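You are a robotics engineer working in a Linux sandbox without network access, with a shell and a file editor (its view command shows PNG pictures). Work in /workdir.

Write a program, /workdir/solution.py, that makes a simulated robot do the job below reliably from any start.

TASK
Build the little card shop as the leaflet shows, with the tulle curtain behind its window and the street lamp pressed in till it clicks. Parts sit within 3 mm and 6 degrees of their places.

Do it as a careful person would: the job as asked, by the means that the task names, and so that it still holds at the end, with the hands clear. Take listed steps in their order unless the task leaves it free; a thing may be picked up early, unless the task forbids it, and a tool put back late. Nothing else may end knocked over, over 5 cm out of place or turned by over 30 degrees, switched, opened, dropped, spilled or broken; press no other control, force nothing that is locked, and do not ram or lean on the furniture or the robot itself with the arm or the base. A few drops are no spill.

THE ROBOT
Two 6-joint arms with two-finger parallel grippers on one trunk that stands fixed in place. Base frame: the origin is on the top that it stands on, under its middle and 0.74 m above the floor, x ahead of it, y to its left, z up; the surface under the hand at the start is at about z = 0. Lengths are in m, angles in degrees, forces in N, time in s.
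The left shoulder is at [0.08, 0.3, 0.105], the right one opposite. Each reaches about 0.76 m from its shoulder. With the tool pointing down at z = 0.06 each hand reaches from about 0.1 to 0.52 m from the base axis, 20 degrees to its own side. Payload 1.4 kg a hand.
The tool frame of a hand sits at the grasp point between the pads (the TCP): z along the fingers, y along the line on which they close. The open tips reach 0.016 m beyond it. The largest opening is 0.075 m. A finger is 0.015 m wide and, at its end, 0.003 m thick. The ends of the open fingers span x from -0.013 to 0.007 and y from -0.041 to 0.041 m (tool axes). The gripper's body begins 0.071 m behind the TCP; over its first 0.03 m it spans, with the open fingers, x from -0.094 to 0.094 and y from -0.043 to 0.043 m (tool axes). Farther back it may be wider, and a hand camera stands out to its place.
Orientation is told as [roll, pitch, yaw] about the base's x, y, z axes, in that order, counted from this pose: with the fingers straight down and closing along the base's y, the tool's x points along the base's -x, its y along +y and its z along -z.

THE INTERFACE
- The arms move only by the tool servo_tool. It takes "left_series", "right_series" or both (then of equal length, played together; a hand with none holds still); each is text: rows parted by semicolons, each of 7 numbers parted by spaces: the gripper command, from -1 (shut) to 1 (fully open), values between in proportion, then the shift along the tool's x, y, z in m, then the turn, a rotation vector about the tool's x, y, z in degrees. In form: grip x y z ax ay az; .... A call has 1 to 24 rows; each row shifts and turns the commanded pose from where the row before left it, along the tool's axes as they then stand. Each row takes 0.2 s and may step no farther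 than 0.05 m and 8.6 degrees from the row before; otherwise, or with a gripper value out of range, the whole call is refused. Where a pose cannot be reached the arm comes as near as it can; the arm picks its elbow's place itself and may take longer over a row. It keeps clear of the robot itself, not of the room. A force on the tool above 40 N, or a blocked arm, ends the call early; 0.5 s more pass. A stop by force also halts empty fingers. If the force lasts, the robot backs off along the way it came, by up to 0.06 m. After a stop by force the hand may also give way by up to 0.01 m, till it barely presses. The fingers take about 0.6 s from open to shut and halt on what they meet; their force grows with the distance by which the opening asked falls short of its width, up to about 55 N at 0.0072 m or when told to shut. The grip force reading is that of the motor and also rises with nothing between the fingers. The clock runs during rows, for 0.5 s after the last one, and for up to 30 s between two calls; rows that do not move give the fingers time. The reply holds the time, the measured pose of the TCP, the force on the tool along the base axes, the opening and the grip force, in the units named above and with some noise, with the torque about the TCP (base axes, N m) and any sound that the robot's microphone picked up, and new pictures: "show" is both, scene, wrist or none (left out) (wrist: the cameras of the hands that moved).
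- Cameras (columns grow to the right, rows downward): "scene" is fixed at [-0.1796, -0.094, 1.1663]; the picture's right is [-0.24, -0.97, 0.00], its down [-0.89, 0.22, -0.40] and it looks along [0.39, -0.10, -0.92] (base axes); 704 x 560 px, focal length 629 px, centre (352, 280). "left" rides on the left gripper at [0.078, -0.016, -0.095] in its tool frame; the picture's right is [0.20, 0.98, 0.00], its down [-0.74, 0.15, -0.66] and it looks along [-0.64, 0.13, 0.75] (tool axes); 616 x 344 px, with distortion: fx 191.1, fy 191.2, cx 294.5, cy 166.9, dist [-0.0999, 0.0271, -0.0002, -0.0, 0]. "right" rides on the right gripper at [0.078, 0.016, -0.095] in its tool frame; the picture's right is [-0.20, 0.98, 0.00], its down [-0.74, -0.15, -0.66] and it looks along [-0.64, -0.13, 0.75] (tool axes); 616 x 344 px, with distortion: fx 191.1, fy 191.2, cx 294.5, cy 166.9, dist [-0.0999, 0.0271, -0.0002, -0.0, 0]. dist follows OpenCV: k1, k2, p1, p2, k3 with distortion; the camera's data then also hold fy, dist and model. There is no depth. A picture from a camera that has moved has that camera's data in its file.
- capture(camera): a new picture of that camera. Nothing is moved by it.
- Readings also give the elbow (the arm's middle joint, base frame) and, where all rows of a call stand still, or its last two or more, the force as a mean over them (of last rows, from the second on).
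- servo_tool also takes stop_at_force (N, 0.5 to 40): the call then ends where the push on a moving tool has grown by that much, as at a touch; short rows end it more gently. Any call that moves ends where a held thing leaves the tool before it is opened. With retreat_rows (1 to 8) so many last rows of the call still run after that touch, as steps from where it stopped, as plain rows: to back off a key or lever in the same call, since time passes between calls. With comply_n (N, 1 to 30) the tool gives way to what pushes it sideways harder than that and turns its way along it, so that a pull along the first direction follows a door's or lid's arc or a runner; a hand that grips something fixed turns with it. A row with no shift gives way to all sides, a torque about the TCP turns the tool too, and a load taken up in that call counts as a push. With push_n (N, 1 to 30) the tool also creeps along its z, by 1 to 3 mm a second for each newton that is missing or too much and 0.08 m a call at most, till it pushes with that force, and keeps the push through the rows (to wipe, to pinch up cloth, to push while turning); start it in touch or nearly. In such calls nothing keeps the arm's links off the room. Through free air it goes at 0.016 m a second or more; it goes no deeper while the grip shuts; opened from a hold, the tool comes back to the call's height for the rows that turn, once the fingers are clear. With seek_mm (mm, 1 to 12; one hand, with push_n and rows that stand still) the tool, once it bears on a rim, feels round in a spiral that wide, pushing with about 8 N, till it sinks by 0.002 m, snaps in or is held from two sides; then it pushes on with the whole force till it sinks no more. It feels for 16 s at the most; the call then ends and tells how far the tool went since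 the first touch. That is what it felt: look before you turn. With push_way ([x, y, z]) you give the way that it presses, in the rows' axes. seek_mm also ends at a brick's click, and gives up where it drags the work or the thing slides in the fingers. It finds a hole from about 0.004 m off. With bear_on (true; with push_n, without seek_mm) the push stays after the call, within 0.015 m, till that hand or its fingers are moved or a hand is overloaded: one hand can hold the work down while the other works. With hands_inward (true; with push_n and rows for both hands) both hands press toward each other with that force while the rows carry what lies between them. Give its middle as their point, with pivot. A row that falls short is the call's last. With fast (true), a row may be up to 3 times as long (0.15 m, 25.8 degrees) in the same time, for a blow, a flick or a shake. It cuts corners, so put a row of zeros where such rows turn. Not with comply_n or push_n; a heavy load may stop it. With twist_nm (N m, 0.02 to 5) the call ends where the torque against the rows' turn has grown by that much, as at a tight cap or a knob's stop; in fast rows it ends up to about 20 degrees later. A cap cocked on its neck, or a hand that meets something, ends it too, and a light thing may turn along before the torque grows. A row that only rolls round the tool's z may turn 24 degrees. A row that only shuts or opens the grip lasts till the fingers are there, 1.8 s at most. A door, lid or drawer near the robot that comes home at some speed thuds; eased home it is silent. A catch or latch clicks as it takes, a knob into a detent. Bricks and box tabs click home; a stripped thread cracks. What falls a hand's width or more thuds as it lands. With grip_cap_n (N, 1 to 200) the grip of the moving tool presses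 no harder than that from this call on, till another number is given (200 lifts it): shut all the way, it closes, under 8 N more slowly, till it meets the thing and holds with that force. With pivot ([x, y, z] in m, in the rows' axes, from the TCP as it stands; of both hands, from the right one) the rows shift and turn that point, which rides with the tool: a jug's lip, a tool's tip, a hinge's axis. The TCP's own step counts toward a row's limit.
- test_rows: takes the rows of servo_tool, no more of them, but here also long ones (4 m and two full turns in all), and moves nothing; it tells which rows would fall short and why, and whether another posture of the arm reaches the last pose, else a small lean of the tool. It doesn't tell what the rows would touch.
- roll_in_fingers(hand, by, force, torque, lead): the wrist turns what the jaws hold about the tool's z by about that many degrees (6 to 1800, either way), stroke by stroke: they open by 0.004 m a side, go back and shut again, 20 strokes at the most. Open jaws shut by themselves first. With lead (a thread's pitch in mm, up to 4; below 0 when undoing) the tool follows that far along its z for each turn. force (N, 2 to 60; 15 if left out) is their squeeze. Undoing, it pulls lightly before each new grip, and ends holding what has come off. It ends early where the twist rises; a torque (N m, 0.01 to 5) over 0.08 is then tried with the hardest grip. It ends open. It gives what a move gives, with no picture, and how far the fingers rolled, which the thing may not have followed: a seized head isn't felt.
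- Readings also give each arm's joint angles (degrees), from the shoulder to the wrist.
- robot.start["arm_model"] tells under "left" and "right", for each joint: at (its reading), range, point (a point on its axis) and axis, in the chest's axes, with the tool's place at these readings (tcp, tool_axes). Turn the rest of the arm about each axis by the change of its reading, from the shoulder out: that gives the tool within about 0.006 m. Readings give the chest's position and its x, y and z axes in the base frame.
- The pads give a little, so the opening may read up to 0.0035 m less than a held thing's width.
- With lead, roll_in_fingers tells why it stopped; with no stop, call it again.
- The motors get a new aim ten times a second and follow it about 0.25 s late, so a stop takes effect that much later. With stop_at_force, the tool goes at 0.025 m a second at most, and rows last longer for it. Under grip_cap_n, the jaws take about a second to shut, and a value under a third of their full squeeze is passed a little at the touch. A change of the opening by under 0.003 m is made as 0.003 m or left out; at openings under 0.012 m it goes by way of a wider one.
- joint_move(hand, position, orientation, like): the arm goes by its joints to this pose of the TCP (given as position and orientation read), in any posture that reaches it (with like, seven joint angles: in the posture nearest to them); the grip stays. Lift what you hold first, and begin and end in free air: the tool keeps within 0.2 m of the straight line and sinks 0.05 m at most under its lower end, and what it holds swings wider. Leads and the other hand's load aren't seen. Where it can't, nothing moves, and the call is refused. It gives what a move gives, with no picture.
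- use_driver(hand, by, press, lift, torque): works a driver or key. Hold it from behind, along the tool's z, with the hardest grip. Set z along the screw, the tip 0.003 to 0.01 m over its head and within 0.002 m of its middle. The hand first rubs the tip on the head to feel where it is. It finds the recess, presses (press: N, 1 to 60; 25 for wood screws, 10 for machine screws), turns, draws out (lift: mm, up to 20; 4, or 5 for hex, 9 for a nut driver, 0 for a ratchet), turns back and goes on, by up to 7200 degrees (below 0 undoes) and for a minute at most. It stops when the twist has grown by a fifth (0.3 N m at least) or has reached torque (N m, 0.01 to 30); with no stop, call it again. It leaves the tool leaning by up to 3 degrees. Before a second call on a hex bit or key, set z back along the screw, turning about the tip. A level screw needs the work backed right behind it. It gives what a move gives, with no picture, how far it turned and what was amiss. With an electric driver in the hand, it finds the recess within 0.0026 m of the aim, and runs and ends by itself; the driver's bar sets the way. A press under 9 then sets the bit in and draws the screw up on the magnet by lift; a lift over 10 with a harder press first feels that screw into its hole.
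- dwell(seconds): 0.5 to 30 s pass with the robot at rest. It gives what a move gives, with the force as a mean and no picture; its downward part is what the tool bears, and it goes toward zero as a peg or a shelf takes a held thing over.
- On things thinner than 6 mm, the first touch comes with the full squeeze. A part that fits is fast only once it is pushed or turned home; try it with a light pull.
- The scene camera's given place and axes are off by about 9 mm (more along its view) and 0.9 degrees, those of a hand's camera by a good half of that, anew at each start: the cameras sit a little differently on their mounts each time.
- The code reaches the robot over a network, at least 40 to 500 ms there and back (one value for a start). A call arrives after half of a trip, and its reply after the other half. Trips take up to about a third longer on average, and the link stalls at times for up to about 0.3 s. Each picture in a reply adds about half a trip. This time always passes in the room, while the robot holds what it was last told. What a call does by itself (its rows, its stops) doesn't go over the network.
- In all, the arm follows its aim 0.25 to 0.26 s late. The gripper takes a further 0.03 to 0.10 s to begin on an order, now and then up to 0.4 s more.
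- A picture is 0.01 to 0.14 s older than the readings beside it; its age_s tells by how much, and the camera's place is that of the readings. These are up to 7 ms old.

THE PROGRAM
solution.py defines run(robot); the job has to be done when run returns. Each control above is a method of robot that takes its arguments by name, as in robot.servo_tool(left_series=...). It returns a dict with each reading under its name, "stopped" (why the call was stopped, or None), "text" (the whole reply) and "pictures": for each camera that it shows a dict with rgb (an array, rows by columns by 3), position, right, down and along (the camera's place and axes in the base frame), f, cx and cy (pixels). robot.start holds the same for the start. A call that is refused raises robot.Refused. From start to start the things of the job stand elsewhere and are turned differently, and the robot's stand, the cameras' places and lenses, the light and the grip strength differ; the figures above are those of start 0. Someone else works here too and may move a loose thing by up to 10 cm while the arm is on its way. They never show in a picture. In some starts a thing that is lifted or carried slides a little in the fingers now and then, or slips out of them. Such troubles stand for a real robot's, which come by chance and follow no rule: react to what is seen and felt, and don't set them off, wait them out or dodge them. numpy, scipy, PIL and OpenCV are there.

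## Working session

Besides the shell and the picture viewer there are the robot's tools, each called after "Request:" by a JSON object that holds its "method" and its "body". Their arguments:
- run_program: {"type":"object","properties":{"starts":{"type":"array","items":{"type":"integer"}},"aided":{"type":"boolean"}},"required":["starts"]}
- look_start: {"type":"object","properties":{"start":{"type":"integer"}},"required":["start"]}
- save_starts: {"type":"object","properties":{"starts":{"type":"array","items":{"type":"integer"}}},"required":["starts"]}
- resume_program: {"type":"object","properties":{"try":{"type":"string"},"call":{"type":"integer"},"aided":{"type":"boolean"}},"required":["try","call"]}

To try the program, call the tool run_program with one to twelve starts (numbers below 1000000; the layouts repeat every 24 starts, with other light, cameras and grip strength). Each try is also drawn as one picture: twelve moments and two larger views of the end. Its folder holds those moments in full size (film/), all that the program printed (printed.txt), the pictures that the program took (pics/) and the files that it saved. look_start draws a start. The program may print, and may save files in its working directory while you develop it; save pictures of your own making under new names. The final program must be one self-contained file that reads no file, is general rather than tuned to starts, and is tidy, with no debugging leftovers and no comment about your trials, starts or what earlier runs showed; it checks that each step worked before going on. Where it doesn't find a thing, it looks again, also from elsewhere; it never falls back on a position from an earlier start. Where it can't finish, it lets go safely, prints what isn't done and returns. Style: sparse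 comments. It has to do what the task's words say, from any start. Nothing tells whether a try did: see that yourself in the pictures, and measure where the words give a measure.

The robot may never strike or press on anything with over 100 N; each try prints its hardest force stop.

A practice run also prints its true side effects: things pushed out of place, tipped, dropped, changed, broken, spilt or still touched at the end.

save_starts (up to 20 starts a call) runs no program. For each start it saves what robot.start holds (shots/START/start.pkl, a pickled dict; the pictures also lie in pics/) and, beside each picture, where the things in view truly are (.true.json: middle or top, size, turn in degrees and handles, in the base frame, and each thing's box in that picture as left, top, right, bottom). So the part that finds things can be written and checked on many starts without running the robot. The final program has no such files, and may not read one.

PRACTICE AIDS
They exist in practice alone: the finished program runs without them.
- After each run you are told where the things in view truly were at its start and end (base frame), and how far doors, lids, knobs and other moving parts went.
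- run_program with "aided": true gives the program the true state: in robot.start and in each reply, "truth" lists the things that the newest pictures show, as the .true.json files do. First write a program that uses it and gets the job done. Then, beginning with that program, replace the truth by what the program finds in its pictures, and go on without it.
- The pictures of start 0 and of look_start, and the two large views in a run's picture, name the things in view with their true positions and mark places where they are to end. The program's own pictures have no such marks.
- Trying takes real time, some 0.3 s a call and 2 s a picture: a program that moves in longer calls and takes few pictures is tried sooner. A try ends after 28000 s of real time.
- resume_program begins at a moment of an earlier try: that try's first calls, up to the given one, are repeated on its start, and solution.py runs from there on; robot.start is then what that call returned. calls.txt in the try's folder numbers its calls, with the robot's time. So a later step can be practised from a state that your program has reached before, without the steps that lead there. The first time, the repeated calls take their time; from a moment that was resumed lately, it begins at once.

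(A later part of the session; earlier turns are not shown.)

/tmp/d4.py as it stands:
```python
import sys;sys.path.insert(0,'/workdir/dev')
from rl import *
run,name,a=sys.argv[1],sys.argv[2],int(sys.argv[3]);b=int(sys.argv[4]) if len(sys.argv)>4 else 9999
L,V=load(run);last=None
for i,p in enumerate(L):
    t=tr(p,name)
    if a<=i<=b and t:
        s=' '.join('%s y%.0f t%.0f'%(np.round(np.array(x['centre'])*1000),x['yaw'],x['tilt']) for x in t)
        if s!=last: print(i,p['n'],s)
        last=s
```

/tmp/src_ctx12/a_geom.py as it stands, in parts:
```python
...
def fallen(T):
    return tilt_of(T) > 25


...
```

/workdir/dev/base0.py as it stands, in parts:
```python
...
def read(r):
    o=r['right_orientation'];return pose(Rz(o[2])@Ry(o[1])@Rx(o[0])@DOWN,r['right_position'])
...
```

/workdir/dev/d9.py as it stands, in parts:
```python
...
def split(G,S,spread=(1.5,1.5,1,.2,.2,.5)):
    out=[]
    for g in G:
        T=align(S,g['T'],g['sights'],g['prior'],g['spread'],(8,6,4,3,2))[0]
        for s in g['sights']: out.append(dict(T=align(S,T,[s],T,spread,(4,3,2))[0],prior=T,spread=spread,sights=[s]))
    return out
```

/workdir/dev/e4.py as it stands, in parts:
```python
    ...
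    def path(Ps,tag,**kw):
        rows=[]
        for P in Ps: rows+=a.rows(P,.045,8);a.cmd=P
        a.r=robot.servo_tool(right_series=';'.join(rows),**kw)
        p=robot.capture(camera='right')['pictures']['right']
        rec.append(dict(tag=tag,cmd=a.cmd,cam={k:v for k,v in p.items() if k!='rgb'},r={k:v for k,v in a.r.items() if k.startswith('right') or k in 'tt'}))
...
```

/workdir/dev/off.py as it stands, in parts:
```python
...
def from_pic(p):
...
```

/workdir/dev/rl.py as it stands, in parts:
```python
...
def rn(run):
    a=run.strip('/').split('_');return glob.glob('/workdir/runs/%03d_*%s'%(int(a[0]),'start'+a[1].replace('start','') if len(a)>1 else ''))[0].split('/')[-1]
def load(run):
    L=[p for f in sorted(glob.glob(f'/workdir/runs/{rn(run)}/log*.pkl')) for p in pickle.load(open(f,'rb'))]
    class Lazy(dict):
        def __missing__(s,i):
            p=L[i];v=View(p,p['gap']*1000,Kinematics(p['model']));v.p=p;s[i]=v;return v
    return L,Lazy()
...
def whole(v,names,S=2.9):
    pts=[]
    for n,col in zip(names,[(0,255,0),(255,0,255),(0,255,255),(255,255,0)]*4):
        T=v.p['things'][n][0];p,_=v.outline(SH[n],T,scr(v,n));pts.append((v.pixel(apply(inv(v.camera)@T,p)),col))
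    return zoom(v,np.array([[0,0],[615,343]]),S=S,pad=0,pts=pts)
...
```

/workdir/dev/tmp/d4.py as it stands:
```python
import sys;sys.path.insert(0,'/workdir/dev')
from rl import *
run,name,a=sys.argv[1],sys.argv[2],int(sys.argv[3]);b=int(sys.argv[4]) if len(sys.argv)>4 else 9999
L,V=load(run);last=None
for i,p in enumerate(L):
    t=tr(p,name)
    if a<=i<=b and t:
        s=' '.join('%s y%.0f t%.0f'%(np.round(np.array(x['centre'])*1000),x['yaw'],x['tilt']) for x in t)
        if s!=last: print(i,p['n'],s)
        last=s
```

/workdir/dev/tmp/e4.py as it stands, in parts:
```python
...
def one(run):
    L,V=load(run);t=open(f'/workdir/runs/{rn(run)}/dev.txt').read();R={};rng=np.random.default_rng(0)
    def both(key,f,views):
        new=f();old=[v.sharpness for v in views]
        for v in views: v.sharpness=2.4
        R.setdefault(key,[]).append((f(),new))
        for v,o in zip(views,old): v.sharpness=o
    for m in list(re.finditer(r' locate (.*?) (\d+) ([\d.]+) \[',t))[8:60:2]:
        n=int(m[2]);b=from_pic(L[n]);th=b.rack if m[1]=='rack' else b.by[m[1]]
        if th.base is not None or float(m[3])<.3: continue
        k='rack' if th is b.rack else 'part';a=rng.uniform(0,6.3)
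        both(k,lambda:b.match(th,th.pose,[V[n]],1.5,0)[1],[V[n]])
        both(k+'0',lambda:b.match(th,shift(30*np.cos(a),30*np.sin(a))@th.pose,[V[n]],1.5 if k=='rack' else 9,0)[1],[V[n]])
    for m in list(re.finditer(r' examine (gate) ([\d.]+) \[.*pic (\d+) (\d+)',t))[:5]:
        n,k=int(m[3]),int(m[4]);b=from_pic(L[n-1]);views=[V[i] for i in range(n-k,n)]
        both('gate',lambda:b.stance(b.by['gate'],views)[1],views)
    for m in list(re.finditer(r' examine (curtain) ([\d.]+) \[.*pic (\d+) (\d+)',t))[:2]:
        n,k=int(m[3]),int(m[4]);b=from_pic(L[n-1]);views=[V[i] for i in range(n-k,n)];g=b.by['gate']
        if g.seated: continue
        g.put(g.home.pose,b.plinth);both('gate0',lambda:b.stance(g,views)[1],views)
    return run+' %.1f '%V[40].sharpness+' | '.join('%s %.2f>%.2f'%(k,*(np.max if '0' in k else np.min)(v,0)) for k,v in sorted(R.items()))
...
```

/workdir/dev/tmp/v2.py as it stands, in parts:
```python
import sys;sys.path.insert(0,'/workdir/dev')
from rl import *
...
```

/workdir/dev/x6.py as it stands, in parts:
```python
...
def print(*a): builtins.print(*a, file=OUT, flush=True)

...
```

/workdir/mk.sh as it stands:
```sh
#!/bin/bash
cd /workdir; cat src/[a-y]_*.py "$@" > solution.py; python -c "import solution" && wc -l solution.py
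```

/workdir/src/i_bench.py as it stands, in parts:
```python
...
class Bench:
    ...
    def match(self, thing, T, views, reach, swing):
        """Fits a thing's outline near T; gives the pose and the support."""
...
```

```bash
cd /workdir && ./mk.sh >/dev/null; cat > dev/tmp/e5.py <<'E'
import sys;sys.path.insert(0,'/workdir/dev')
from off import *
def one(run):
    L,V=load(run);t=open(f'/workdir/runs/{rn(run)}/dev.txt').read();o=[]
    for m in re.finditer(r' locate (.*?) (\d+) ([\d.]+) \[[^\n]*\n   locate \1 (\d+) [^\n]*\n(   take|Trouble with the roof)',t):
        n=int(m[4])
        if m[1]=='rack' or n>=len(L): continue
        b=from_pic(L[n]);th=b.by[m[1]];th.dropped=bool(fallen(th.pose))
        s0=b.match(th,th.pose,[V[n]],4.5,4.5)[1];T,s=b.match(th,th.pose,[V[n]],24,4.5)
        o.append('%s %.2f/%.2f %.0f'%(m[1][:4],s0,s,np.linalg.norm((T-th.pose)[:2,3])))
    return run+' '+' '.join(o)
from multiprocessing import Pool
with Pool(2) as P:
    for l in P.imap(one,sys.argv[1:]): print(l.replace('0.','.'),flush=True)
E
time python dev/tmp/e5.py 47_34 48_{36,40,42,43,44,45} 43_{41,38,39,32}; cat dev/tmp/d5.py dev/tmp/v2.py; python dev/tmp/d5.py 48_40 563 581
```

```text
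47_34 coun .64/.64 0 dres .62/.62 1 left .62/.62 0 left .55/.55 1 left .55/.55 1 righ .60/.60 0 lamp .79/.79 0 roof .68/.68 1 chim .72/.72 1
48_36 coun .65/.65 1 dres .72/.72 0 left .74/.74 1 righ .59/.59 1 lamp .76/.76 1 roof .75/.75 1 roof .69/.69 0 chim .76/.76 2
48_40 dres .77/.77 1 left .74/.74 2 righ .66/.66 1 lamp .76/.76 1 lamp .83/.83 1 roof .77/.77 1 chim .84/.84 1
48_42 coun .71/.71 1 dres .66/.66 1 left .69/.69 0 righ .69/.69 1 lamp .81/.81 1 roof .76/.76 1 chim .87/.87 2
48_43 coun .69/.69 2 dres .63/.63 0 left .68/.68 1 righ .68/.68 1 lamp .73/.73 1 lamp .83/.83 1 roof .72/.72 1 chim .88/.88 1
48_44 coun .73/.73 1 dres .72/.72 0 left .67/.67 0 righ .67/.67 1 lamp .75/.75 0 roof .75/.75 0 chim .79/.79 1
48_45 coun .72/.72 0 dres .62/.62 0 left .69/.69 0 righ .72/.72 1 lamp .81/.81 1 roof .80/.80 1 chim .76/.76 0
43_41 coun .81/.81 2 dres .72/.72 1 left .66/.66 2 righ .72/.72 1 lamp .82/.82 0 roof .35/.31 24 roof .32/.50 27 roof .74/.74 1 chim .80/.80 1
43_38 coun .77/.77 1 dres .66/.66 1 left .67/.67 0 righ .73/.73 1 lamp .76/.76 0
43_39 coun .79/.79 0 dres .74/.74 1 left .71/.71 1 righ .78/.78 2 lamp .78/.78 1 lamp .84/.84 1 lamp .83/.83 1 lamp .84/.84 1 roof .79/.79 2 chim .88/.88 2
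43_32 coun .71/.71 1 dres .72/.72 0 left .75/.75 2 righ .63/.63 0 lamp .78/.78 1 roof .81/.81 1 chim .84/.84 1
import sys;sys.path.insert(0,'/workdir/dev')
from rl import *
run=sys.argv[1];a,b=int(sys.argv[2]),int(sys.argv[3]);ref=sys.argv[4] if len(sys.argv)>4 else 'plinth'
C=calls(run);L,V=load(run)
for c in C:
    if a<=c['n']<=b and 'q' in c:
        p=[p for p in L if p['n']<=c['n']][-1];m=Kinematics(p['model']);T=inv(p['things'][ref][0])@m.pose(c['q'])
        print(c['n'],'tcp',T[:3,3].round(1),'z',T[:3,2].round(2),'q',np.round(c['q']),'gap %.1f'%(c['gap']*1000),'F',c['force'],c['opts'] or '',(c['extra'] or [''])[0][-60:])
import sys;sys.path.insert(0,'/workdir/dev')
from rl import *
name=sys.argv[1];run=sys.argv[2];L,V=load(run);ims=[]
for i in map(int,sys.argv[3:]):
    v=V[i];T=v.p['things'][name][0];p,_=v.outline(SH[name],T,scr(v,name));uv=v.pixel(apply(inv(v.camera)@T,p))
    c=v.pixel(apply(inv(v.camera)@T,SH[name].corners));m=(c.min(0)+c.max(0))/2;r=max((c.max(0)-c.min(0)).max()/2+8,25)
    box=np.array([m-r,m+r]);S=300/(2*r)
    a=zoom(v,box,S=S,pad=0,pts=[]);b=zoom(v,box,S=S,pad=0,pts=[(uv,(0,255,0))])
    ims.append(np.vstack([cv2.resize(x,(300,300)) for x in (a,b)]))
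cv2.imwrite('/tmp/o.png',np.hstack(ims))
563 tcp [-80.1 -62.4  33.6] z [ 0.    0.01 -1.  ] q [-26. -13. 137.  58.  90.  78.] gap 16.4 F [0.0, 0.3, -1.2]  
564 tcp [-80.4 -63.5  33.7] z [ 0.    0.01 -1.  ] q [-26. -13. 137.  58.  90.  78.] gap 27.4 F [0.3, 0.6, 0.0] {'grip_cap_n': 200} 
565 tcp [-80.4 -63.5  33.7] z [ 0.    0.01 -1.  ] q [-26. -13. 137.  58.  90.  78.] gap 27.4 F [-0.3, 0.3, 0.0]  
566 tcp [-79.1 -64.8  49.7] z [ 0.03  0.   -1.  ] q [-26. -16. 135.  61.  90.  78.] gap 27.4 F [0.5, 1.5, -1.5]  
567 tcp [-79.  -65.1  49.5] z [ 0.03  0.   -1.  ] q [-26. -16. 135.  61.  90.  78.] gap 27.4 F [1.0, 0.0, -0.8]  
568 tcp [-79.8 -64.7  48.6] z [ 0.02  0.   -1.  ] q [-26. -15. 135.  61.  90.  78.] gap 27.4 F [-0.9, -0.4, 0.5]  
569 tcp [-80.3 -64.3  48.7] z [ 0.02  0.   -1.  ] q [-26. -15. 135.  61.  90.  78.] gap 27.4 F [-1.0, -0.5, -0.7]  
570 tcp [-80.2 -64.9  48.9] z [ 0.02  0.01 -1.  ] q [-27. -15. 135.  61.  90.  77.] gap 27.4 F [-1.1, 0.1, -0.8]  
571 tcp [-78.9 -65.9  48.9] z [ 0.03  0.   -1.  ] q [-27. -15. 135.  60.  90.  77.] gap 27.4 F [0.6, -1.5, 0.1]  
572 tcp [-79.7 -64.9  49. ] z [ 0.03  0.   -1.  ] q [-27. -16. 135.  61.  90.  78.] gap 27.4 F [0.6, -1.3, -0.3]  
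573 tcp [-79.7 -64.9  49.2] z [ 0.03  0.   -1.  ] q [-27. -16. 135.  61.  90.  78.] gap 27.4 F [-0.3, -0.3, -0.6]  
574 tcp [-80.1 -65.4  49.4] z [ 0.03  0.01 -1.  ] q [-27. -16. 135.  61.  90.  77.] gap 27.4 F [-0.2, 0.0, -1.5]  
575 tcp [-80.1 -65.3  49.4] z [ 0.03  0.01 -1.  ] q [-27. -16. 135.  61.  90.  77.] gap 27.4 F [-0.9, -0.2, -0.9]  
576 tcp [-81.3 -64.9  45.6] z [ 0.    0.01 -1.  ] q [-27. -14. 135.  61.  90.  77.] gap 27.4 F [-0.8, 1.5, 0.1]  
577 tcp [-81.2 -65.2  45.5] z [ 0.    0.01 -1.  ] q [-27. -14. 135.  61.  90.  77.] gap 13.4 F [0.7, -0.3, 0.4] {'grip_cap_n': 200} 
578 tcp [-81.3 -71.8  37.8] z [-0.01 -0.02 -1.  ] q [-27. -13. 136.  59.  92.  77.] gap 13.0 F [1.4, -0.4, 2.0]  
579 tcp [-86.7 -76.2  30.9] z [-0.04 -0.04 -1.  ] q [-28. -12. 137.  59.  93.  77.] gap 13.0 F [0.8, 1.1, 7.3]  
580 tcp [-86.3 -75.7  31.4] z [-0.03 -0.04 -1.  ] q [-28. -12. 137.  59.  93.  77.] gap 13.0 F [-0.5, -0.8, 2.6]  
581 tcp [-86.4 -75.8  31.4] z [-0.03 -0.04 -1.  ] q [-28. -12. 137.  59.  93.  77.] gap 13.0 F [0.4, 1.1, 0.2]  
real	0m15.806s
user	0m24.067s
sys	0m3.284s
```

```bash
cd /workdir && cat > dev/tmp/v4.py <<'E'
import sys;sys.path.insert(0,'/workdir/dev')
from rl import *
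L,V=load(sys.argv[2]);ims=[whole(V[int(i)],sys.argv[1].split(','),1.3) for i in sys.argv[3:]]
if len(ims)%2: ims.append(ims[0]*0)
cv2.imwrite('/tmp/o.png',np.vstack([np.hstack(ims[i:i+2]) for i in range(0,len(ims),2)]))
E
python dev/tmp/v4.py roof 48_36 144 145 146 148; python dev/tmp/d4.py 48_36 roof 143 | head -8; python -c "
import sys;sys.path.insert(0,'dev')
from rl import *
L,V=load('48_36');print(L[144]['model'].round(1));L,V=load('48_43');print(L[125]['model'].round(1))"
```

```text
143 594 [ 404. -667.   23.] y83 t0
146 604 [ 402. -667.   23.] y83 t0
147 607 [ 398. -666.  162.] y82 t12
148 610 [ 315. -382.  146.] y98 t0
149 612 [ 313. -380.  134.] y98 t0
150 616 [ 314. -381.  127.] y98 t1
151 647 [ 314. -380.  127.] y99 t2
152 683 [ 313. -380.  127.] y99 t1
[-0.   0.1 -0.2 -2.4  2.8 -3.5  4.9 -4.7  9.  -0.4  0.2 -0.3  1.7  0.3 -0.4]
[-0.   0.8 -0.  -2.1  0.9 -3.2 -3.3 -0.3  5.  -0.2 -0.1  0.   3.5  0.1 -1.3]
```

View /tmp/o.png

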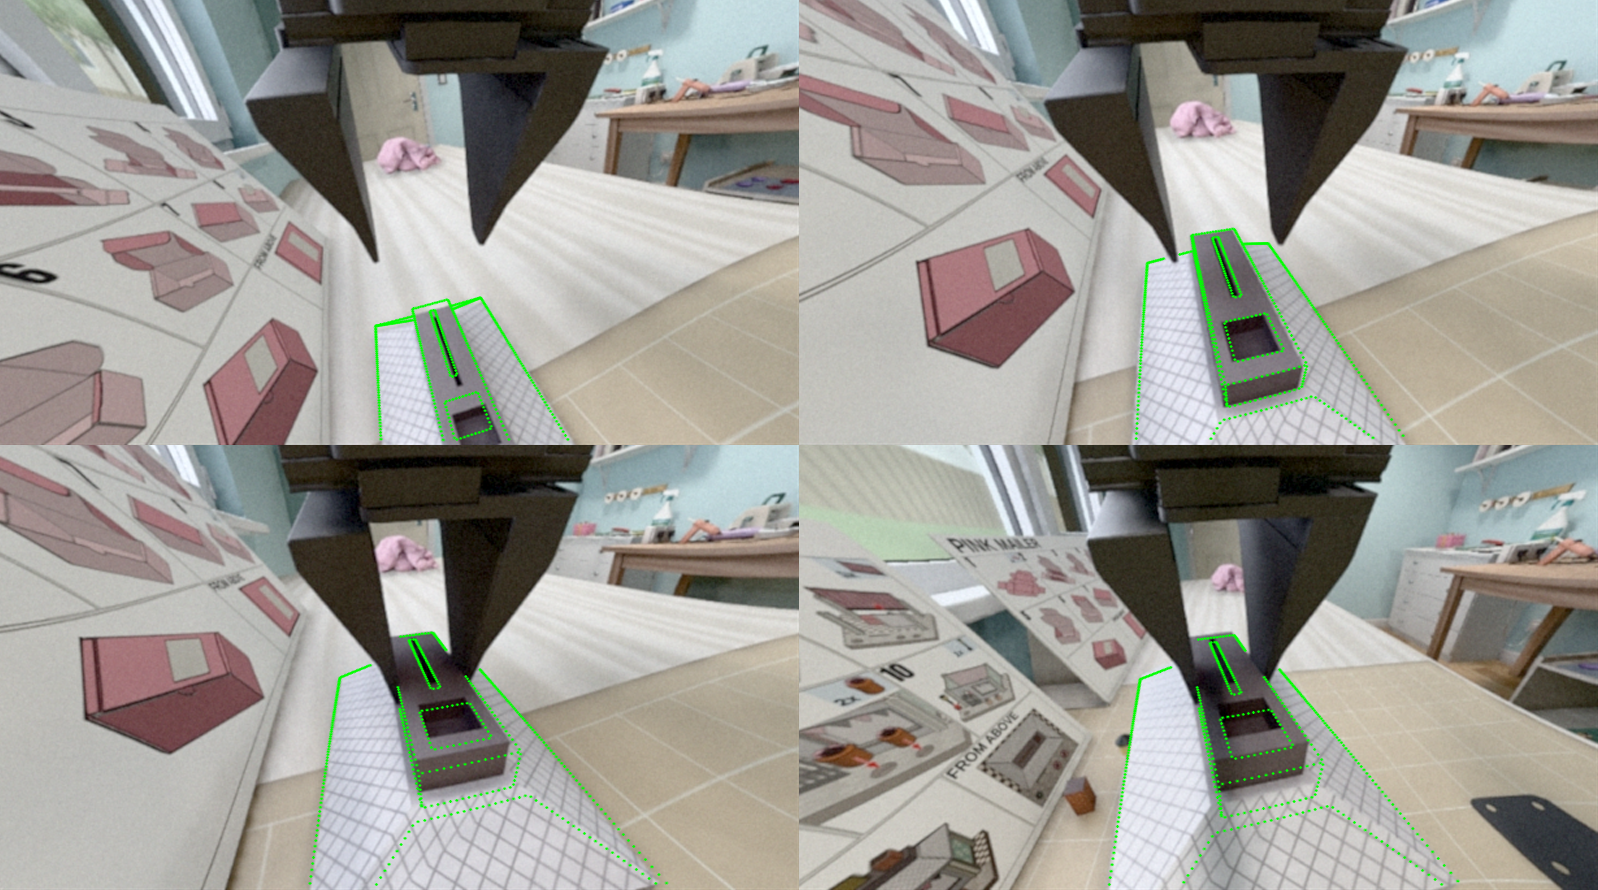

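```bash
cd /workdir && wc -l src/*.py && cat mk.sh && df -h . | tail -1 && du -sh runs && cp -r src /tmp/src_ctx13 && cat src/j_build.py
```

```text
  174 src/a_geom.py
  112 src/b_shape.py
  201 src/c_parts.py
  202 src/d_view.py
  142 src/e_board.py
   60 src/e_search.py
   28 src/f_calib.py
  226 src/g_arm.py
   66 src/h_plan.py
  301 src/i_bench.py
  245 src/j_build.py
  265 src/k_job.py
 2022 total
#!/bin/bash
cd /workdir; cat src/[a-y]_*.py "$@" > solution.py; python -c "import solution" && wc -l solution.py
/dev/vda        252G  7.1G   75G   9% /
5.6G	runs


# ---------------------------------------------------------------- picking up and setting in

# Offsets along and across the fingers at which a mouth is felt for; the third finds its rim.
FEEL = [(0, 0), (0, 0), (0, 4.5), (0, 0), (1.6, 0), (-1.6, 0), (0, 1.4), (0, -1.4), (3.2, 0), (-3.2, 0),
        (1.6, 1.4), (-1.6, -1.4), (-1.6, 1.4), (1.6, -1.4), (4.8, 0), (-4.8, 0)]


class Handler(Bench):
    """Moves one part at a time; site is where the part in the hand is to go."""

    def __init__(self, robot):
        super().__init__(robot)
        self.site = self.grasp = self.grip = self.imprint = None
        self.twist, self.missing, self.unchecked, self.shaken = 1, [], [], False

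    def take(self, part, grasp):
        """Notes how a part lies in the fingers that have just closed on it, and how it shows there."""
        arm = self.arm
        off = vector(inv(arm.pose) @ part.pose @ grasp)
        self.load, self.grasp, self.grip = part, grasp, arm.gap
        part.seated, part.dropped, part.sway = False, False, 0
        part.base, part.local = arm, frame(off * [1, 0, 1, 0, 1, 0]) @ inv(grasp)
        view, lean = arm.look(), 1 if part.round else .15
        screens = self.screens(view, part)
        shown, _ = fit(part.shape, part.local, [(view, view.hand, screens)],
                       (span(3, .5), span(1, .5), 0, 0, 0, 0), (2, .6, .15, lean + .3, lean, .3), about=grasp)
        self.imprint = Imprint(view, part.shape, shown, screens)
        self.shown = shown
        if not part.slot:
            part.local = shown

    def check_load(self, view):
        self.load.local = self.imprint.follow(view, self.obstacles()) @ self.load.local

    def spot(self, part, views, reach):
        """Renews the pose of a part that is about to be picked up."""
        if part.base in (self.plinth, self.rack):
            self.track(part.base, views)
        elif not self.locate(part.base or part, views, 1.5 if part.base else reach, 0 if part.base else reach):
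            raise Astray(part.base or part)

    def approach(self, part, grasp):
        """Joint angles down to where the fingertips are just over a part, and from there on to the grasp."""
        hand = part.pose @ grasp
        way = self.way_down(hand, hand[:3, 3])
        over = self.space().height(self.arm.model.pose(way)) > apply(part.pose, part.shape.corners)[:, 2].max() + 7
        return way[over], way[over.sum() - 1:]

    def reach_for(self, part, grasp):
        arm, way = self.arm, self.approach(part, grasp)[1]
        goal = arm.model.pose(way[-1])
        for _ in range(3):
            if np.linalg.norm((arm.pose - goal)[:3, 3]) > 2:
                arm.go(way, stop_at_force=15)
                arm.ease()
                way = arm.model.joints(straight(arm.pose, goal))

    def straddle(self, part, grasp):
        """Lowers the open fingers astride a card that leans, so that they will close on it upright."""
        top = shift(*grasp[:3, 3])
        point = inv(grasp) @ top
        self.hover(part, point, part.pose @ top, 22, True)
        self.track(part.base, [self.arm.look()])
        self.alight(part, point, part.pose @ top @ shift(y=part.bias), 0)
        self.arm.ease()

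    def close_on(self, part, grasp, reach):
        arm, breadth = self.arm, width(part, grasp)
        arm.opening = breadth + part.play
        self.travel(self.approach(part, grasp)[0][0])
        views = [arm.look()]
        try:
            self.spot(part, views, 9)
        except Astray:
            views = self.circle_round(part.middle, 2, 150, 260)
            self.spot(part, views, 9)
            self.travel(self.approach(part, grasp)[0][0])
        arm.go(self.approach(part, grasp)[0])
        views.append(arm.look())
        if part.base is None and self.match(part, part.pose, views[-1:], 4.5, 4.5)[1] < .46:
            raise Astray(part)
        self.spot(part, views, 4.5)
        reach(part, grasp)
        arm.fingers(0)
        if abs(arm.gap + 1 - breadth) > 1.5 + breadth / 6:
            raise Trouble('the fingers did not close on it')
        self.take(part, grasp)

    def lift(self, depth):
        """Draws the part in the hand out of its seat and up."""
        start = self.load.pose
        self.arm.go([self.carry_to(T) for T in straight(start, shift(z=depth + 4) @ start, 4)])
        self.rise()
        self.check_load(self.arm.look())

    def carry_to(self, pose):
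        """Joint angles that bring the part in the hand to a pose."""
        return self.joints(pose @ inv(self.load.local), pose[:3, 3])

    def sight(self):
        """Renews the poses of the part in the hand and of what it goes into."""
        view = self.arm.look()
        self.check_load(view)
        if self.load.shape is not ROOF:
            self.track(self.site.host, [view])

    def line_up(self):
        """Brings the part in the hand to just over its mouth."""
        def way():
            over = shift(z=self.site.depth + 10) @ self.site.pose
            return self.way_down(over @ inv(self.load.local), over[:3, 3])
        self.travel(way()[0])
        self.sight()
        self.arm.go(way())
        self.sight()

    def landing(self, part, point, target):
        """Where the shoulder alone would bring a frame fixed to the tool down to the level of a target.

        Gives the other joints' errors there, the same in mm, the shoulder's turn, and its turn per mm.
        """
        model, q = self.arm.model, self.arm.q.copy()
        J = model.jacobian(q, point)
        for _ in range(3):
            miss = vector(inv(target) @ model.pose(q) @ point)
            q[1] -= miss[2] / J[2, 1]
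        J = model.jacobian(q, point)
        used = [0, 1, 3] if part.round else [0, 1, 3, 5]
        rows = [0, 1, 2, 5][:len(used)]
        error = np.zeros(6)
        error[used] = np.linalg.solve(J[rows][:, used], miss[rows])
        error[1] = 0
        lever = np.hypot(J[0], J[1]) + np.abs(np.radians(J[5])) * part.shape.high[0]
        return error, np.abs(error) * lever, q[1] - self.arm.q[1], -1 / J[2, 1]

    def hover(self, part, point, target, height, free):
        """Goes to where a turn of the shoulder alone brings the point down by a height, to the target."""
        self.arm.ease()
        q = self.joints(target @ inv(point), target[:3, 3])
        self.arm.go(q - [0, height * self.landing(part, point, target)[3], 0, 0, 0, 0], free=free)
        self.arm.ease()

    def alight(self, part, point, target, beyond):
        """Takes fine aim from where the hand hovers, and lets it down."""
        for within in np.linspace(.3, .6, 8):
            error, size, *_ = self.landing(part, point, target)
            if size.max() < within:
                break
            self.arm.nudge(-error * (size >= within))
        *_, drop, per_mm = self.landing(part, point, target)
        self.arm.dip(drop + beyond * per_mm)

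    def offset(self):
        """Where the part in the hand is against its seat."""
        return (self.load.pose - self.site.pose)[:3, 3]

    def lower(self, height, **options):
        """Moves the part in the hand straight to a height above its seat."""
        x, y, now = self.offset()
        heights = np.linspace(now, height, int(abs(now - height) / 5) + 3)[1:]
        self.arm.go([self.carry_to(shift(x, y, h) @ self.site.pose) for h in heights], free=False, **options)

    def try_mouth(self, x, y, look):
        """Lets the part down at an offset from its mouth; gives how far it went in."""
        part, site = self.load, self.site
        mouth = shift(x, y, site.depth)
        self.hover(part, part.local, site.pose @ mouth, 4, look)
        if look:
            self.sight()
        self.alight(part, part.local, site.pose @ mouth, 4)
        self.lower(site.depth - 10)
        return site.depth - self.offset()[2]

    def enter(self):
        """Lowers the part into its mouth, feeling round for it where it is not met at once."""
        part, site = self.load, self.site
        enough = {ROOF: 4.3, LAMP: 3.9}.get(part.shape, 5.2 if site.depth < 10 else 6.3)
        across = np.degrees(np.arctan2(-part.local[1, 0], part.local[1, 1]))
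        for n, (x, y, _) in enumerate(apply(turn('z', across), np.c_[FEEL, np.zeros(len(FEEL))])):
            sunk = self.try_mouth(x, y, n % 3 == 0)
            if sunk > enough:
                return
            self.lower(site.depth + (14 if n < 2 else 4) + max(-sunk, 0))
            if n == 2 and sunk < -.5:
                part.local = part.local @ shift(z=sunk - 1.5)
                view = self.arm.look()
                self.imprint = Imprint(view, part.shape, part.local, self.screens(view, part))
        self.missing.append(site.host.base or site.host)
        raise Trouble('it would not go in')

    def wedge(self):
        """Twists a card in its loose slot till both its ends bear, so that it stays upright."""
        T, roll = self.load.pose, self.arm.q[5]
        self.twist = math.copysign(5, roll if abs(roll) > 105 else -self.twist)
        goal = T @ turn('z', self.twist - yaw_of(inv(self.site.pose) @ T))
        self.arm.go([self.carry_to(U) for U in straight(T, goal, 2)], free=False)

    def loosen(self, part):
        self.arm.ease()
        self.arm.ease()
        if part.slot:
            self.arm.slacken()
        self.arm.fingers(self.grip + 11)

    def click_in(self, lamp):
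        """Presses the lamp home with the fingertips on its foot, as it would tip if pressed from higher up."""
        arm = self.arm
        point = inv(arm.pose) @ lamp.pose @ shift(z=-12)
        self.hover(lamp, point, lamp.pose, 4, True)
        self.alight(lamp, point, lamp.pose, 0)
        arm.fingers(13)
        for force in range(8, 39, 5):
            if not arm.clicked and np.linalg.norm((arm.pose @ point - lamp.pose)[:2, 3]) < 10:
                arm.press(shift(z=15), force)
        self.loosen(lamp)
        if not arm.clicked:
            raise Trouble('it did not click')

    def settle(self):
        """Presses the part in the hand to the bottom of its seat and lets go of it."""
        part, site = self.load, self.site
        if site.depth:
            self.arm.press(part.local, 6)
        if part.shape in CARDS and site.host is not self.rack:
            self.wedge()
        self.loosen(part)
        self.load, part.base, part.local = None, site.host, site.local
        if part.shape is LAMP and site.depth:
            self.click_in(part)
        part.seated, part.dropped = site.host is part.home.host, bool(fallen(site.local))
        part.settings += part.seated
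        self.unchecked += [part] * bool(site.depth)
        self.shaken |= part.seated
        self.rise()

    def set_in(self):
        self.line_up()
        self.arm.clicked = False
        if self.site.depth:
            self.enter()
        if not 0 < self.site.depth < 10:
            self.lower(-3, stop_at_force=18)
        self.settle()
```

```bash
cd /workdir && cat src/k_job.py
```

```text
# ---------------------------------------------------------------- the whole job

NO_WAY = np.inf, None, None


class Builder(Handler):
    """Decides on each move, checks that it worked, and puts right what did not."""

    def __init__(self, robot):
        super().__init__(robot)
        self.hindrances = {}

    def make_room(self):
        """Slides the plinth a little by a post where the arm's foot would keep the hand from a socket."""
        arm, steps = self.arm, SIDESTEPS[np.hypot(*SIDESTEPS.T) < 30]
        poses = shift(*steps.T) @ self.plinth.pose
        room = ARM_FOOT.distance(apply(poses, [outline.mean(0) for outline in SOCKETS]), 42.).min(1)
        best = (room + 10 * separation(PLINTH, poses, self.obstacles(self.plinth)).clip(max=4)).argmax()
        if room[best] < room[0] + 5:
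            return
        post = max(self.plinth.pose @ shift(*np.transpose(POSTS), 70), key=from_base)
        hands = post @ turn('z', range(0, 360, 90)) @ DOWN
        hand = hands[np.nanargmin(np.abs(arm.model.joints(hands)[:, 5]))]
        arm.opening = 40
        way = self.way_down(hand, hand[:3, 3])
        self.travel(way[0])
        arm.go(way, stop_at_force=15)
        arm.fingers(0)
        pull = shift(*steps[best] + 10 * unit(steps[best])) @ arm.pose
        arm.go(arm.model.joints(straight(arm.pose, pull, 3)), free=False, stop_at_force=15)
        arm.ease()
        arm.fingers(40)
        self.rise()
        self.plinth.put(poses[best])
        self.find(self.plinth)

    def hindrance(self, part, pose, depth, grasp, play):
        """The cost of getting to a part that sits so deep at a pose, with the fingers open by play, and away again."""
        arm, hand, breadth, around = self.arm, pose @ grasp, width(part, grasp), self.obstacles(part)
        laden = Space(arm.model, around, breadth + max(play, 11), (part.shape, inv(grasp)))
        empty = Space(arm.model, around + [(part.shape, pose)], breadth + max(play, 11))
        try:
            for space, rise in ((laden, depth + 8), (empty, 0)):
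                way = space.column(self.joints(shift(z=rise) @ hand, pose[:3, 3] + [0, 0, rise]), self.ceiling() + 12)
                if len(way) > 1 and space.clearance_between(way[:-1], way[1:]).min() < 1:
                    return np.inf
            if from_base(hand) > 200:
                return 0
            route = empty.route(arm.q, way[-1], self.ceiling())
        except NoWay:
            return np.inf
        if not self.load and abs(arm.opening - breadth - play) > 3:
            arm.fingers(breadth + play)
        return 20 * arm.falls_short(route, way[::-1])

    def choose(self, part, start, depth, site):
        """The best (cost, grasp, site) for carrying a part from start to a site."""
        best = NO_WAY
        for cost, grasp, turned in rank_grasps(self.arm.model, self.obstacles(part), part, start, depth, site):
            for pose, deep, play in ((start, depth, part.play), (turned.pose, site.depth, 0)):
                key = *(pose @ grasp).round(2).ravel(), play
                if cost < best[0] and key not in self.hindrances:
                    self.hindrances[key] = self.hindrance(part, pose, deep, grasp, play)
                cost += self.hindrances.get(key, 0)
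            if cost < best[0]:
                best = cost, grasp, turned
        return best

    def stations(self, part, slope=(0, 0, 0)):
        """Places at which a part can be set down for a new grasp; a slope favours one side of the table."""
        if part.slot:
            spots = sorted(grid(span(60, 15), span(112, 56), [RAIL_TOP]), key=lambda spot: math.dist(spot, part.slot.mouth))
            sites = [Site(self.rack, spot, part.slot.depth, turn('z', yaw))
                     for spot in spots for yaw in range(0, 360 // part.turns, 180)]
            free = separation(part.shape, np.array([site.pose for site in sites]), self.obstacles(part, self.rack)) > 8
            return list(itertools.compress(sites, free))
        reach = np.linalg.norm(TABLE[..., :2] - BASE[:2], axis=2)
        room = self.room_on_table(3, part.shape.high[0] + 90, part) - part.shape.high[0]
        score = room - 10 * np.maximum(45 - room, 0) - (reach - 320) ** 2 / 400 + TABLE @ slope
        score[(TABLE[..., 1] < -720) | (TABLE[..., 1] > -100) | (TABLE[..., 0] < 80)] = -np.inf
        spot = TABLE.reshape(-1, 3)[score.argmax()]
        across = turn('z', np.angle(complex(*(spot - BASE)[:2]), deg=True) + 90)
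        upright, *lying = attitudes(part.shape)
        poses = [turn('z', yaw) for yaw in np.arange(0, 1 if part.round else 360 / part.turns, 45)]
        poses += [turn('z', yaw) @ A for A in lying if tilt_of(A) < 135 for yaw in (0, 180, 90, 270)]
        return [Site(None, tuple(spot), 0, across @ A) for A in poses]

    def way_home(self, part, start, depth, stations, direct=True):
        """The first move, as (cost, grasp, site), of the best way home from start.

        Where the direct way is awkward, the part is set down at a station and gripped anew.
        """
        best = self.choose(part, start, depth, part.home) if direct and not by_tips(start) else NO_WAY
        for n, station in enumerate(stations):
            if best[0] < 8 + n / 8 or fallen(station.pose) and (best[0] < 20 or not fallen(start)):
                break
            cost, grasp, site = self.choose(part, start, depth, station)
            if cost + 3 < best[0]:
                further = [other for other in stations if fallen(station.pose) and not fallen(other.pose)]
                cost += self.way_home(part, station.pose, station.depth, further)[0]
            if cost + 3 < best[0]:
                best = cost + 3, grasp, site
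        return best

    def plan(self, part, away):
        self.hindrances = {}
        for slope in np.c_[[0, .3, .5, .5, .8]] * self.random.normal(size=(5, 3)):
            cost, grasp, site = self.way_home(part, part.pose, part.depth, self.stations(part, slope), not away)
            if site:
                self.cost = cost
                return grasp, site
        raise NoWay('no grasp will do')

    def refuge(self):
        """The best station for the part in the hand, as it is held."""
        part, grasp = self.load, inv(self.load.local)
        sites = [site.turned(angle) for site in self.stations(part) if not fallen(site.local)
                 for angle in np.arange(0, 360, 360 / part.turns)]
        costs = [site_cost(self.arm.model, self.obstacles(), part, site.pose, grasp[None], site.depth + 4, 11)[0]
                 for site in sites]
        for k in np.argsort(costs + self.random.uniform(0, 1, len(costs))):
            if np.isfinite(costs[k]) and not self.hindrance(part, sites[k].pose, sites[k].depth, grasp, 0):
                return sites[k]
        return self.site

    def fetch(self, part, away=False):
        """Picks a part up; a card that only leans in its place is set upright there."""
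        grasp, self.site = self.plan(part, away)
        if part.shape is ROOF and self.site.host:
            over = shift(z=30) @ self.site.pose
            self.travel(self.way_down(over @ grasp, over[:3, 3])[0])
            self.track(self.plinth, [self.arm.look()])
        depth, self.grasp = part.depth, grasp
        here = part.home.turned(yaw_of(inv(part.home.pose) @ part.pose))
        if part.shape in CARDS and not away and np.abs(here.pose - part.pose).max() < .1:
            self.site = here
            self.close_on(part, grasp, self.straddle)
            self.settle()
        else:
            self.close_on(part, grasp, self.reach_for)
            self.lift(depth)

    def covers(self, part):
        """The parts that have been set in after a part and keep the hand from it."""
        later = self.parts[self.parts.index(part) + 1:]
        return [other for other in later if other.seated and other.shape in (FRONT_WALL, ROOF, CHIMNEY, SIGN)]

    def inspect(self, part):
        """Checks that a part stands upright where it was set; if not, notes how it stands."""
        seen = part.pose if part.shape is LAMP else self.examine(part)
        if seen is None:
            return self.lose(part)
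        off = vector(inv(part.pose) @ seen)
        strict = part.shape in CARDS and part.settings < 7 and not self.covers(part)
        if part.slot:
            part.sway = apply(frame(off), [(0, 0, part.shape.high[2])])[0, 1]
        if part.base is self.rack:
            part.put(part.pose @ shift(off[0]), self.rack)
        elif tilt_of(seen) > (3 if strict else 6) or np.abs(off[:3]).max() > 3:
            print(f'The {part.name} does not stand right; it is taken again.')
            part.seated, part.bias = False, np.clip(part.bias - .5 * np.sign(part.sway), -1.5, 1.5)
            if part.shape not in CARDS or np.abs(off[[0, 2, 4]]).max() > 3:
                part.put(part.pose @ frame(off * [1, 0, 1, 0, 1, 0]) if part.slot else seen, part.base)

    def lose(self, part):
        part.put(level(part.pose, 0))
        part.seated, part.dropped = False, True
        self.missing.append(part)

    def recover(self, trouble):
        """Gets the hand clear after trouble, and looks for what has gone astray."""
        arm, part = self.arm, self.load
        arm.ease()
        if part and arm.gap < self.grip / 2:
            self.load = None
            self.lose(part)
        if not self.load and arm.opening == 0:
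            arm.fingers(arm.gap + 11)
        if self.load and np.linalg.norm(self.offset()[:2]) < 12 and self.offset()[2] < self.site.depth:
            self.lower(self.site.depth + 6)
        self.rise()
        self.look_for_missing()
        if self.load and not isinstance(trouble, Astray):
            self.site = self.refuge()

    def look_for_missing(self):
        while self.missing:
            self.find(self.missing[-1])
            self.missing = [thing for thing in self.missing if thing is not self.missing[-1]]

    def advance(self, part):
        """Takes the next step with a part."""
        if self.missing:
            self.look_for_missing()
        elif self.load:
            self.set_in()
        elif self.unchecked:
            self.inspect(part)
            self.unchecked.remove(part)
        elif self.shaken and part.shape in (FRONT_WALL, ROOF):
            self.unchecked, self.shaken = [card for card in self.parts if card.seated and card.shape in CARDS], False
        elif self.covers(part):
            self.fetch(self.covers(part)[-1], away=True)
        else:
            self.fetch(part)

    def due(self):
        """The part to be worked on next, or None when all is done."""
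        return next(filter(None, [self.load, *self.unchecked, *(part for part in self.parts if not part.seated)]), None)

    def work(self, due):
        """Works on the parts that due() names, and deals with trouble a few times for each."""
        troubles, pending = [], None
        for _ in range(250):
            part = due()
            if not part:
                return
            try:
                if pending:
                    self.recover(pending)
                    pending = None
                else:
                    self.grasp = self.grasp if self.load else None
                    self.advance(part)
            except Trouble as trouble:
                print(f'Trouble with the {part.name}: {trouble}.')
                troubles, pending = troubles + [part], trouble
                if isinstance(trouble, Astray):
                    self.missing.append(trouble.thing)
                if self.grasp is not None:
                    part.failures.append(self.grasp)
                if troubles.count(part) > 6:
                    break
        raise Trouble(f'the {part.name} could not be set in')

    def let_go(self):
        """Sets down what the hand still holds, and gets the hand clear."""
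        if self.load:
            self.missing = []
            with contextlib.suppress(Trouble):
                self.recover(None)
                self.work(lambda: self.load)
        if self.load:
            with contextlib.suppress(Trouble):
                self.arm.go([self.carry_to(shift(z=-h) @ self.load.pose) for h in np.arange(4, self.load.pose[2, 3] + 6, 4)],
                            free=False, stop_at_force=6)
            self.arm.fingers(self.grip + 11)
            self.load = None
        self.travel(PARKED)


def run(robot):
    builder = Builder(robot)
    try:
        builder.survey()
        builder.make_room()
        builder.work(builder.due)
    except Exception as trouble:
        print(f'Stopping: {trouble}.')
        builder.let_go()
    undone = [part.name for part in builder.parts if not part.seated or part in builder.unchecked]
    print(f'Not done: {", ".join(undone)}.' if undone else 'The shop is built.')
```

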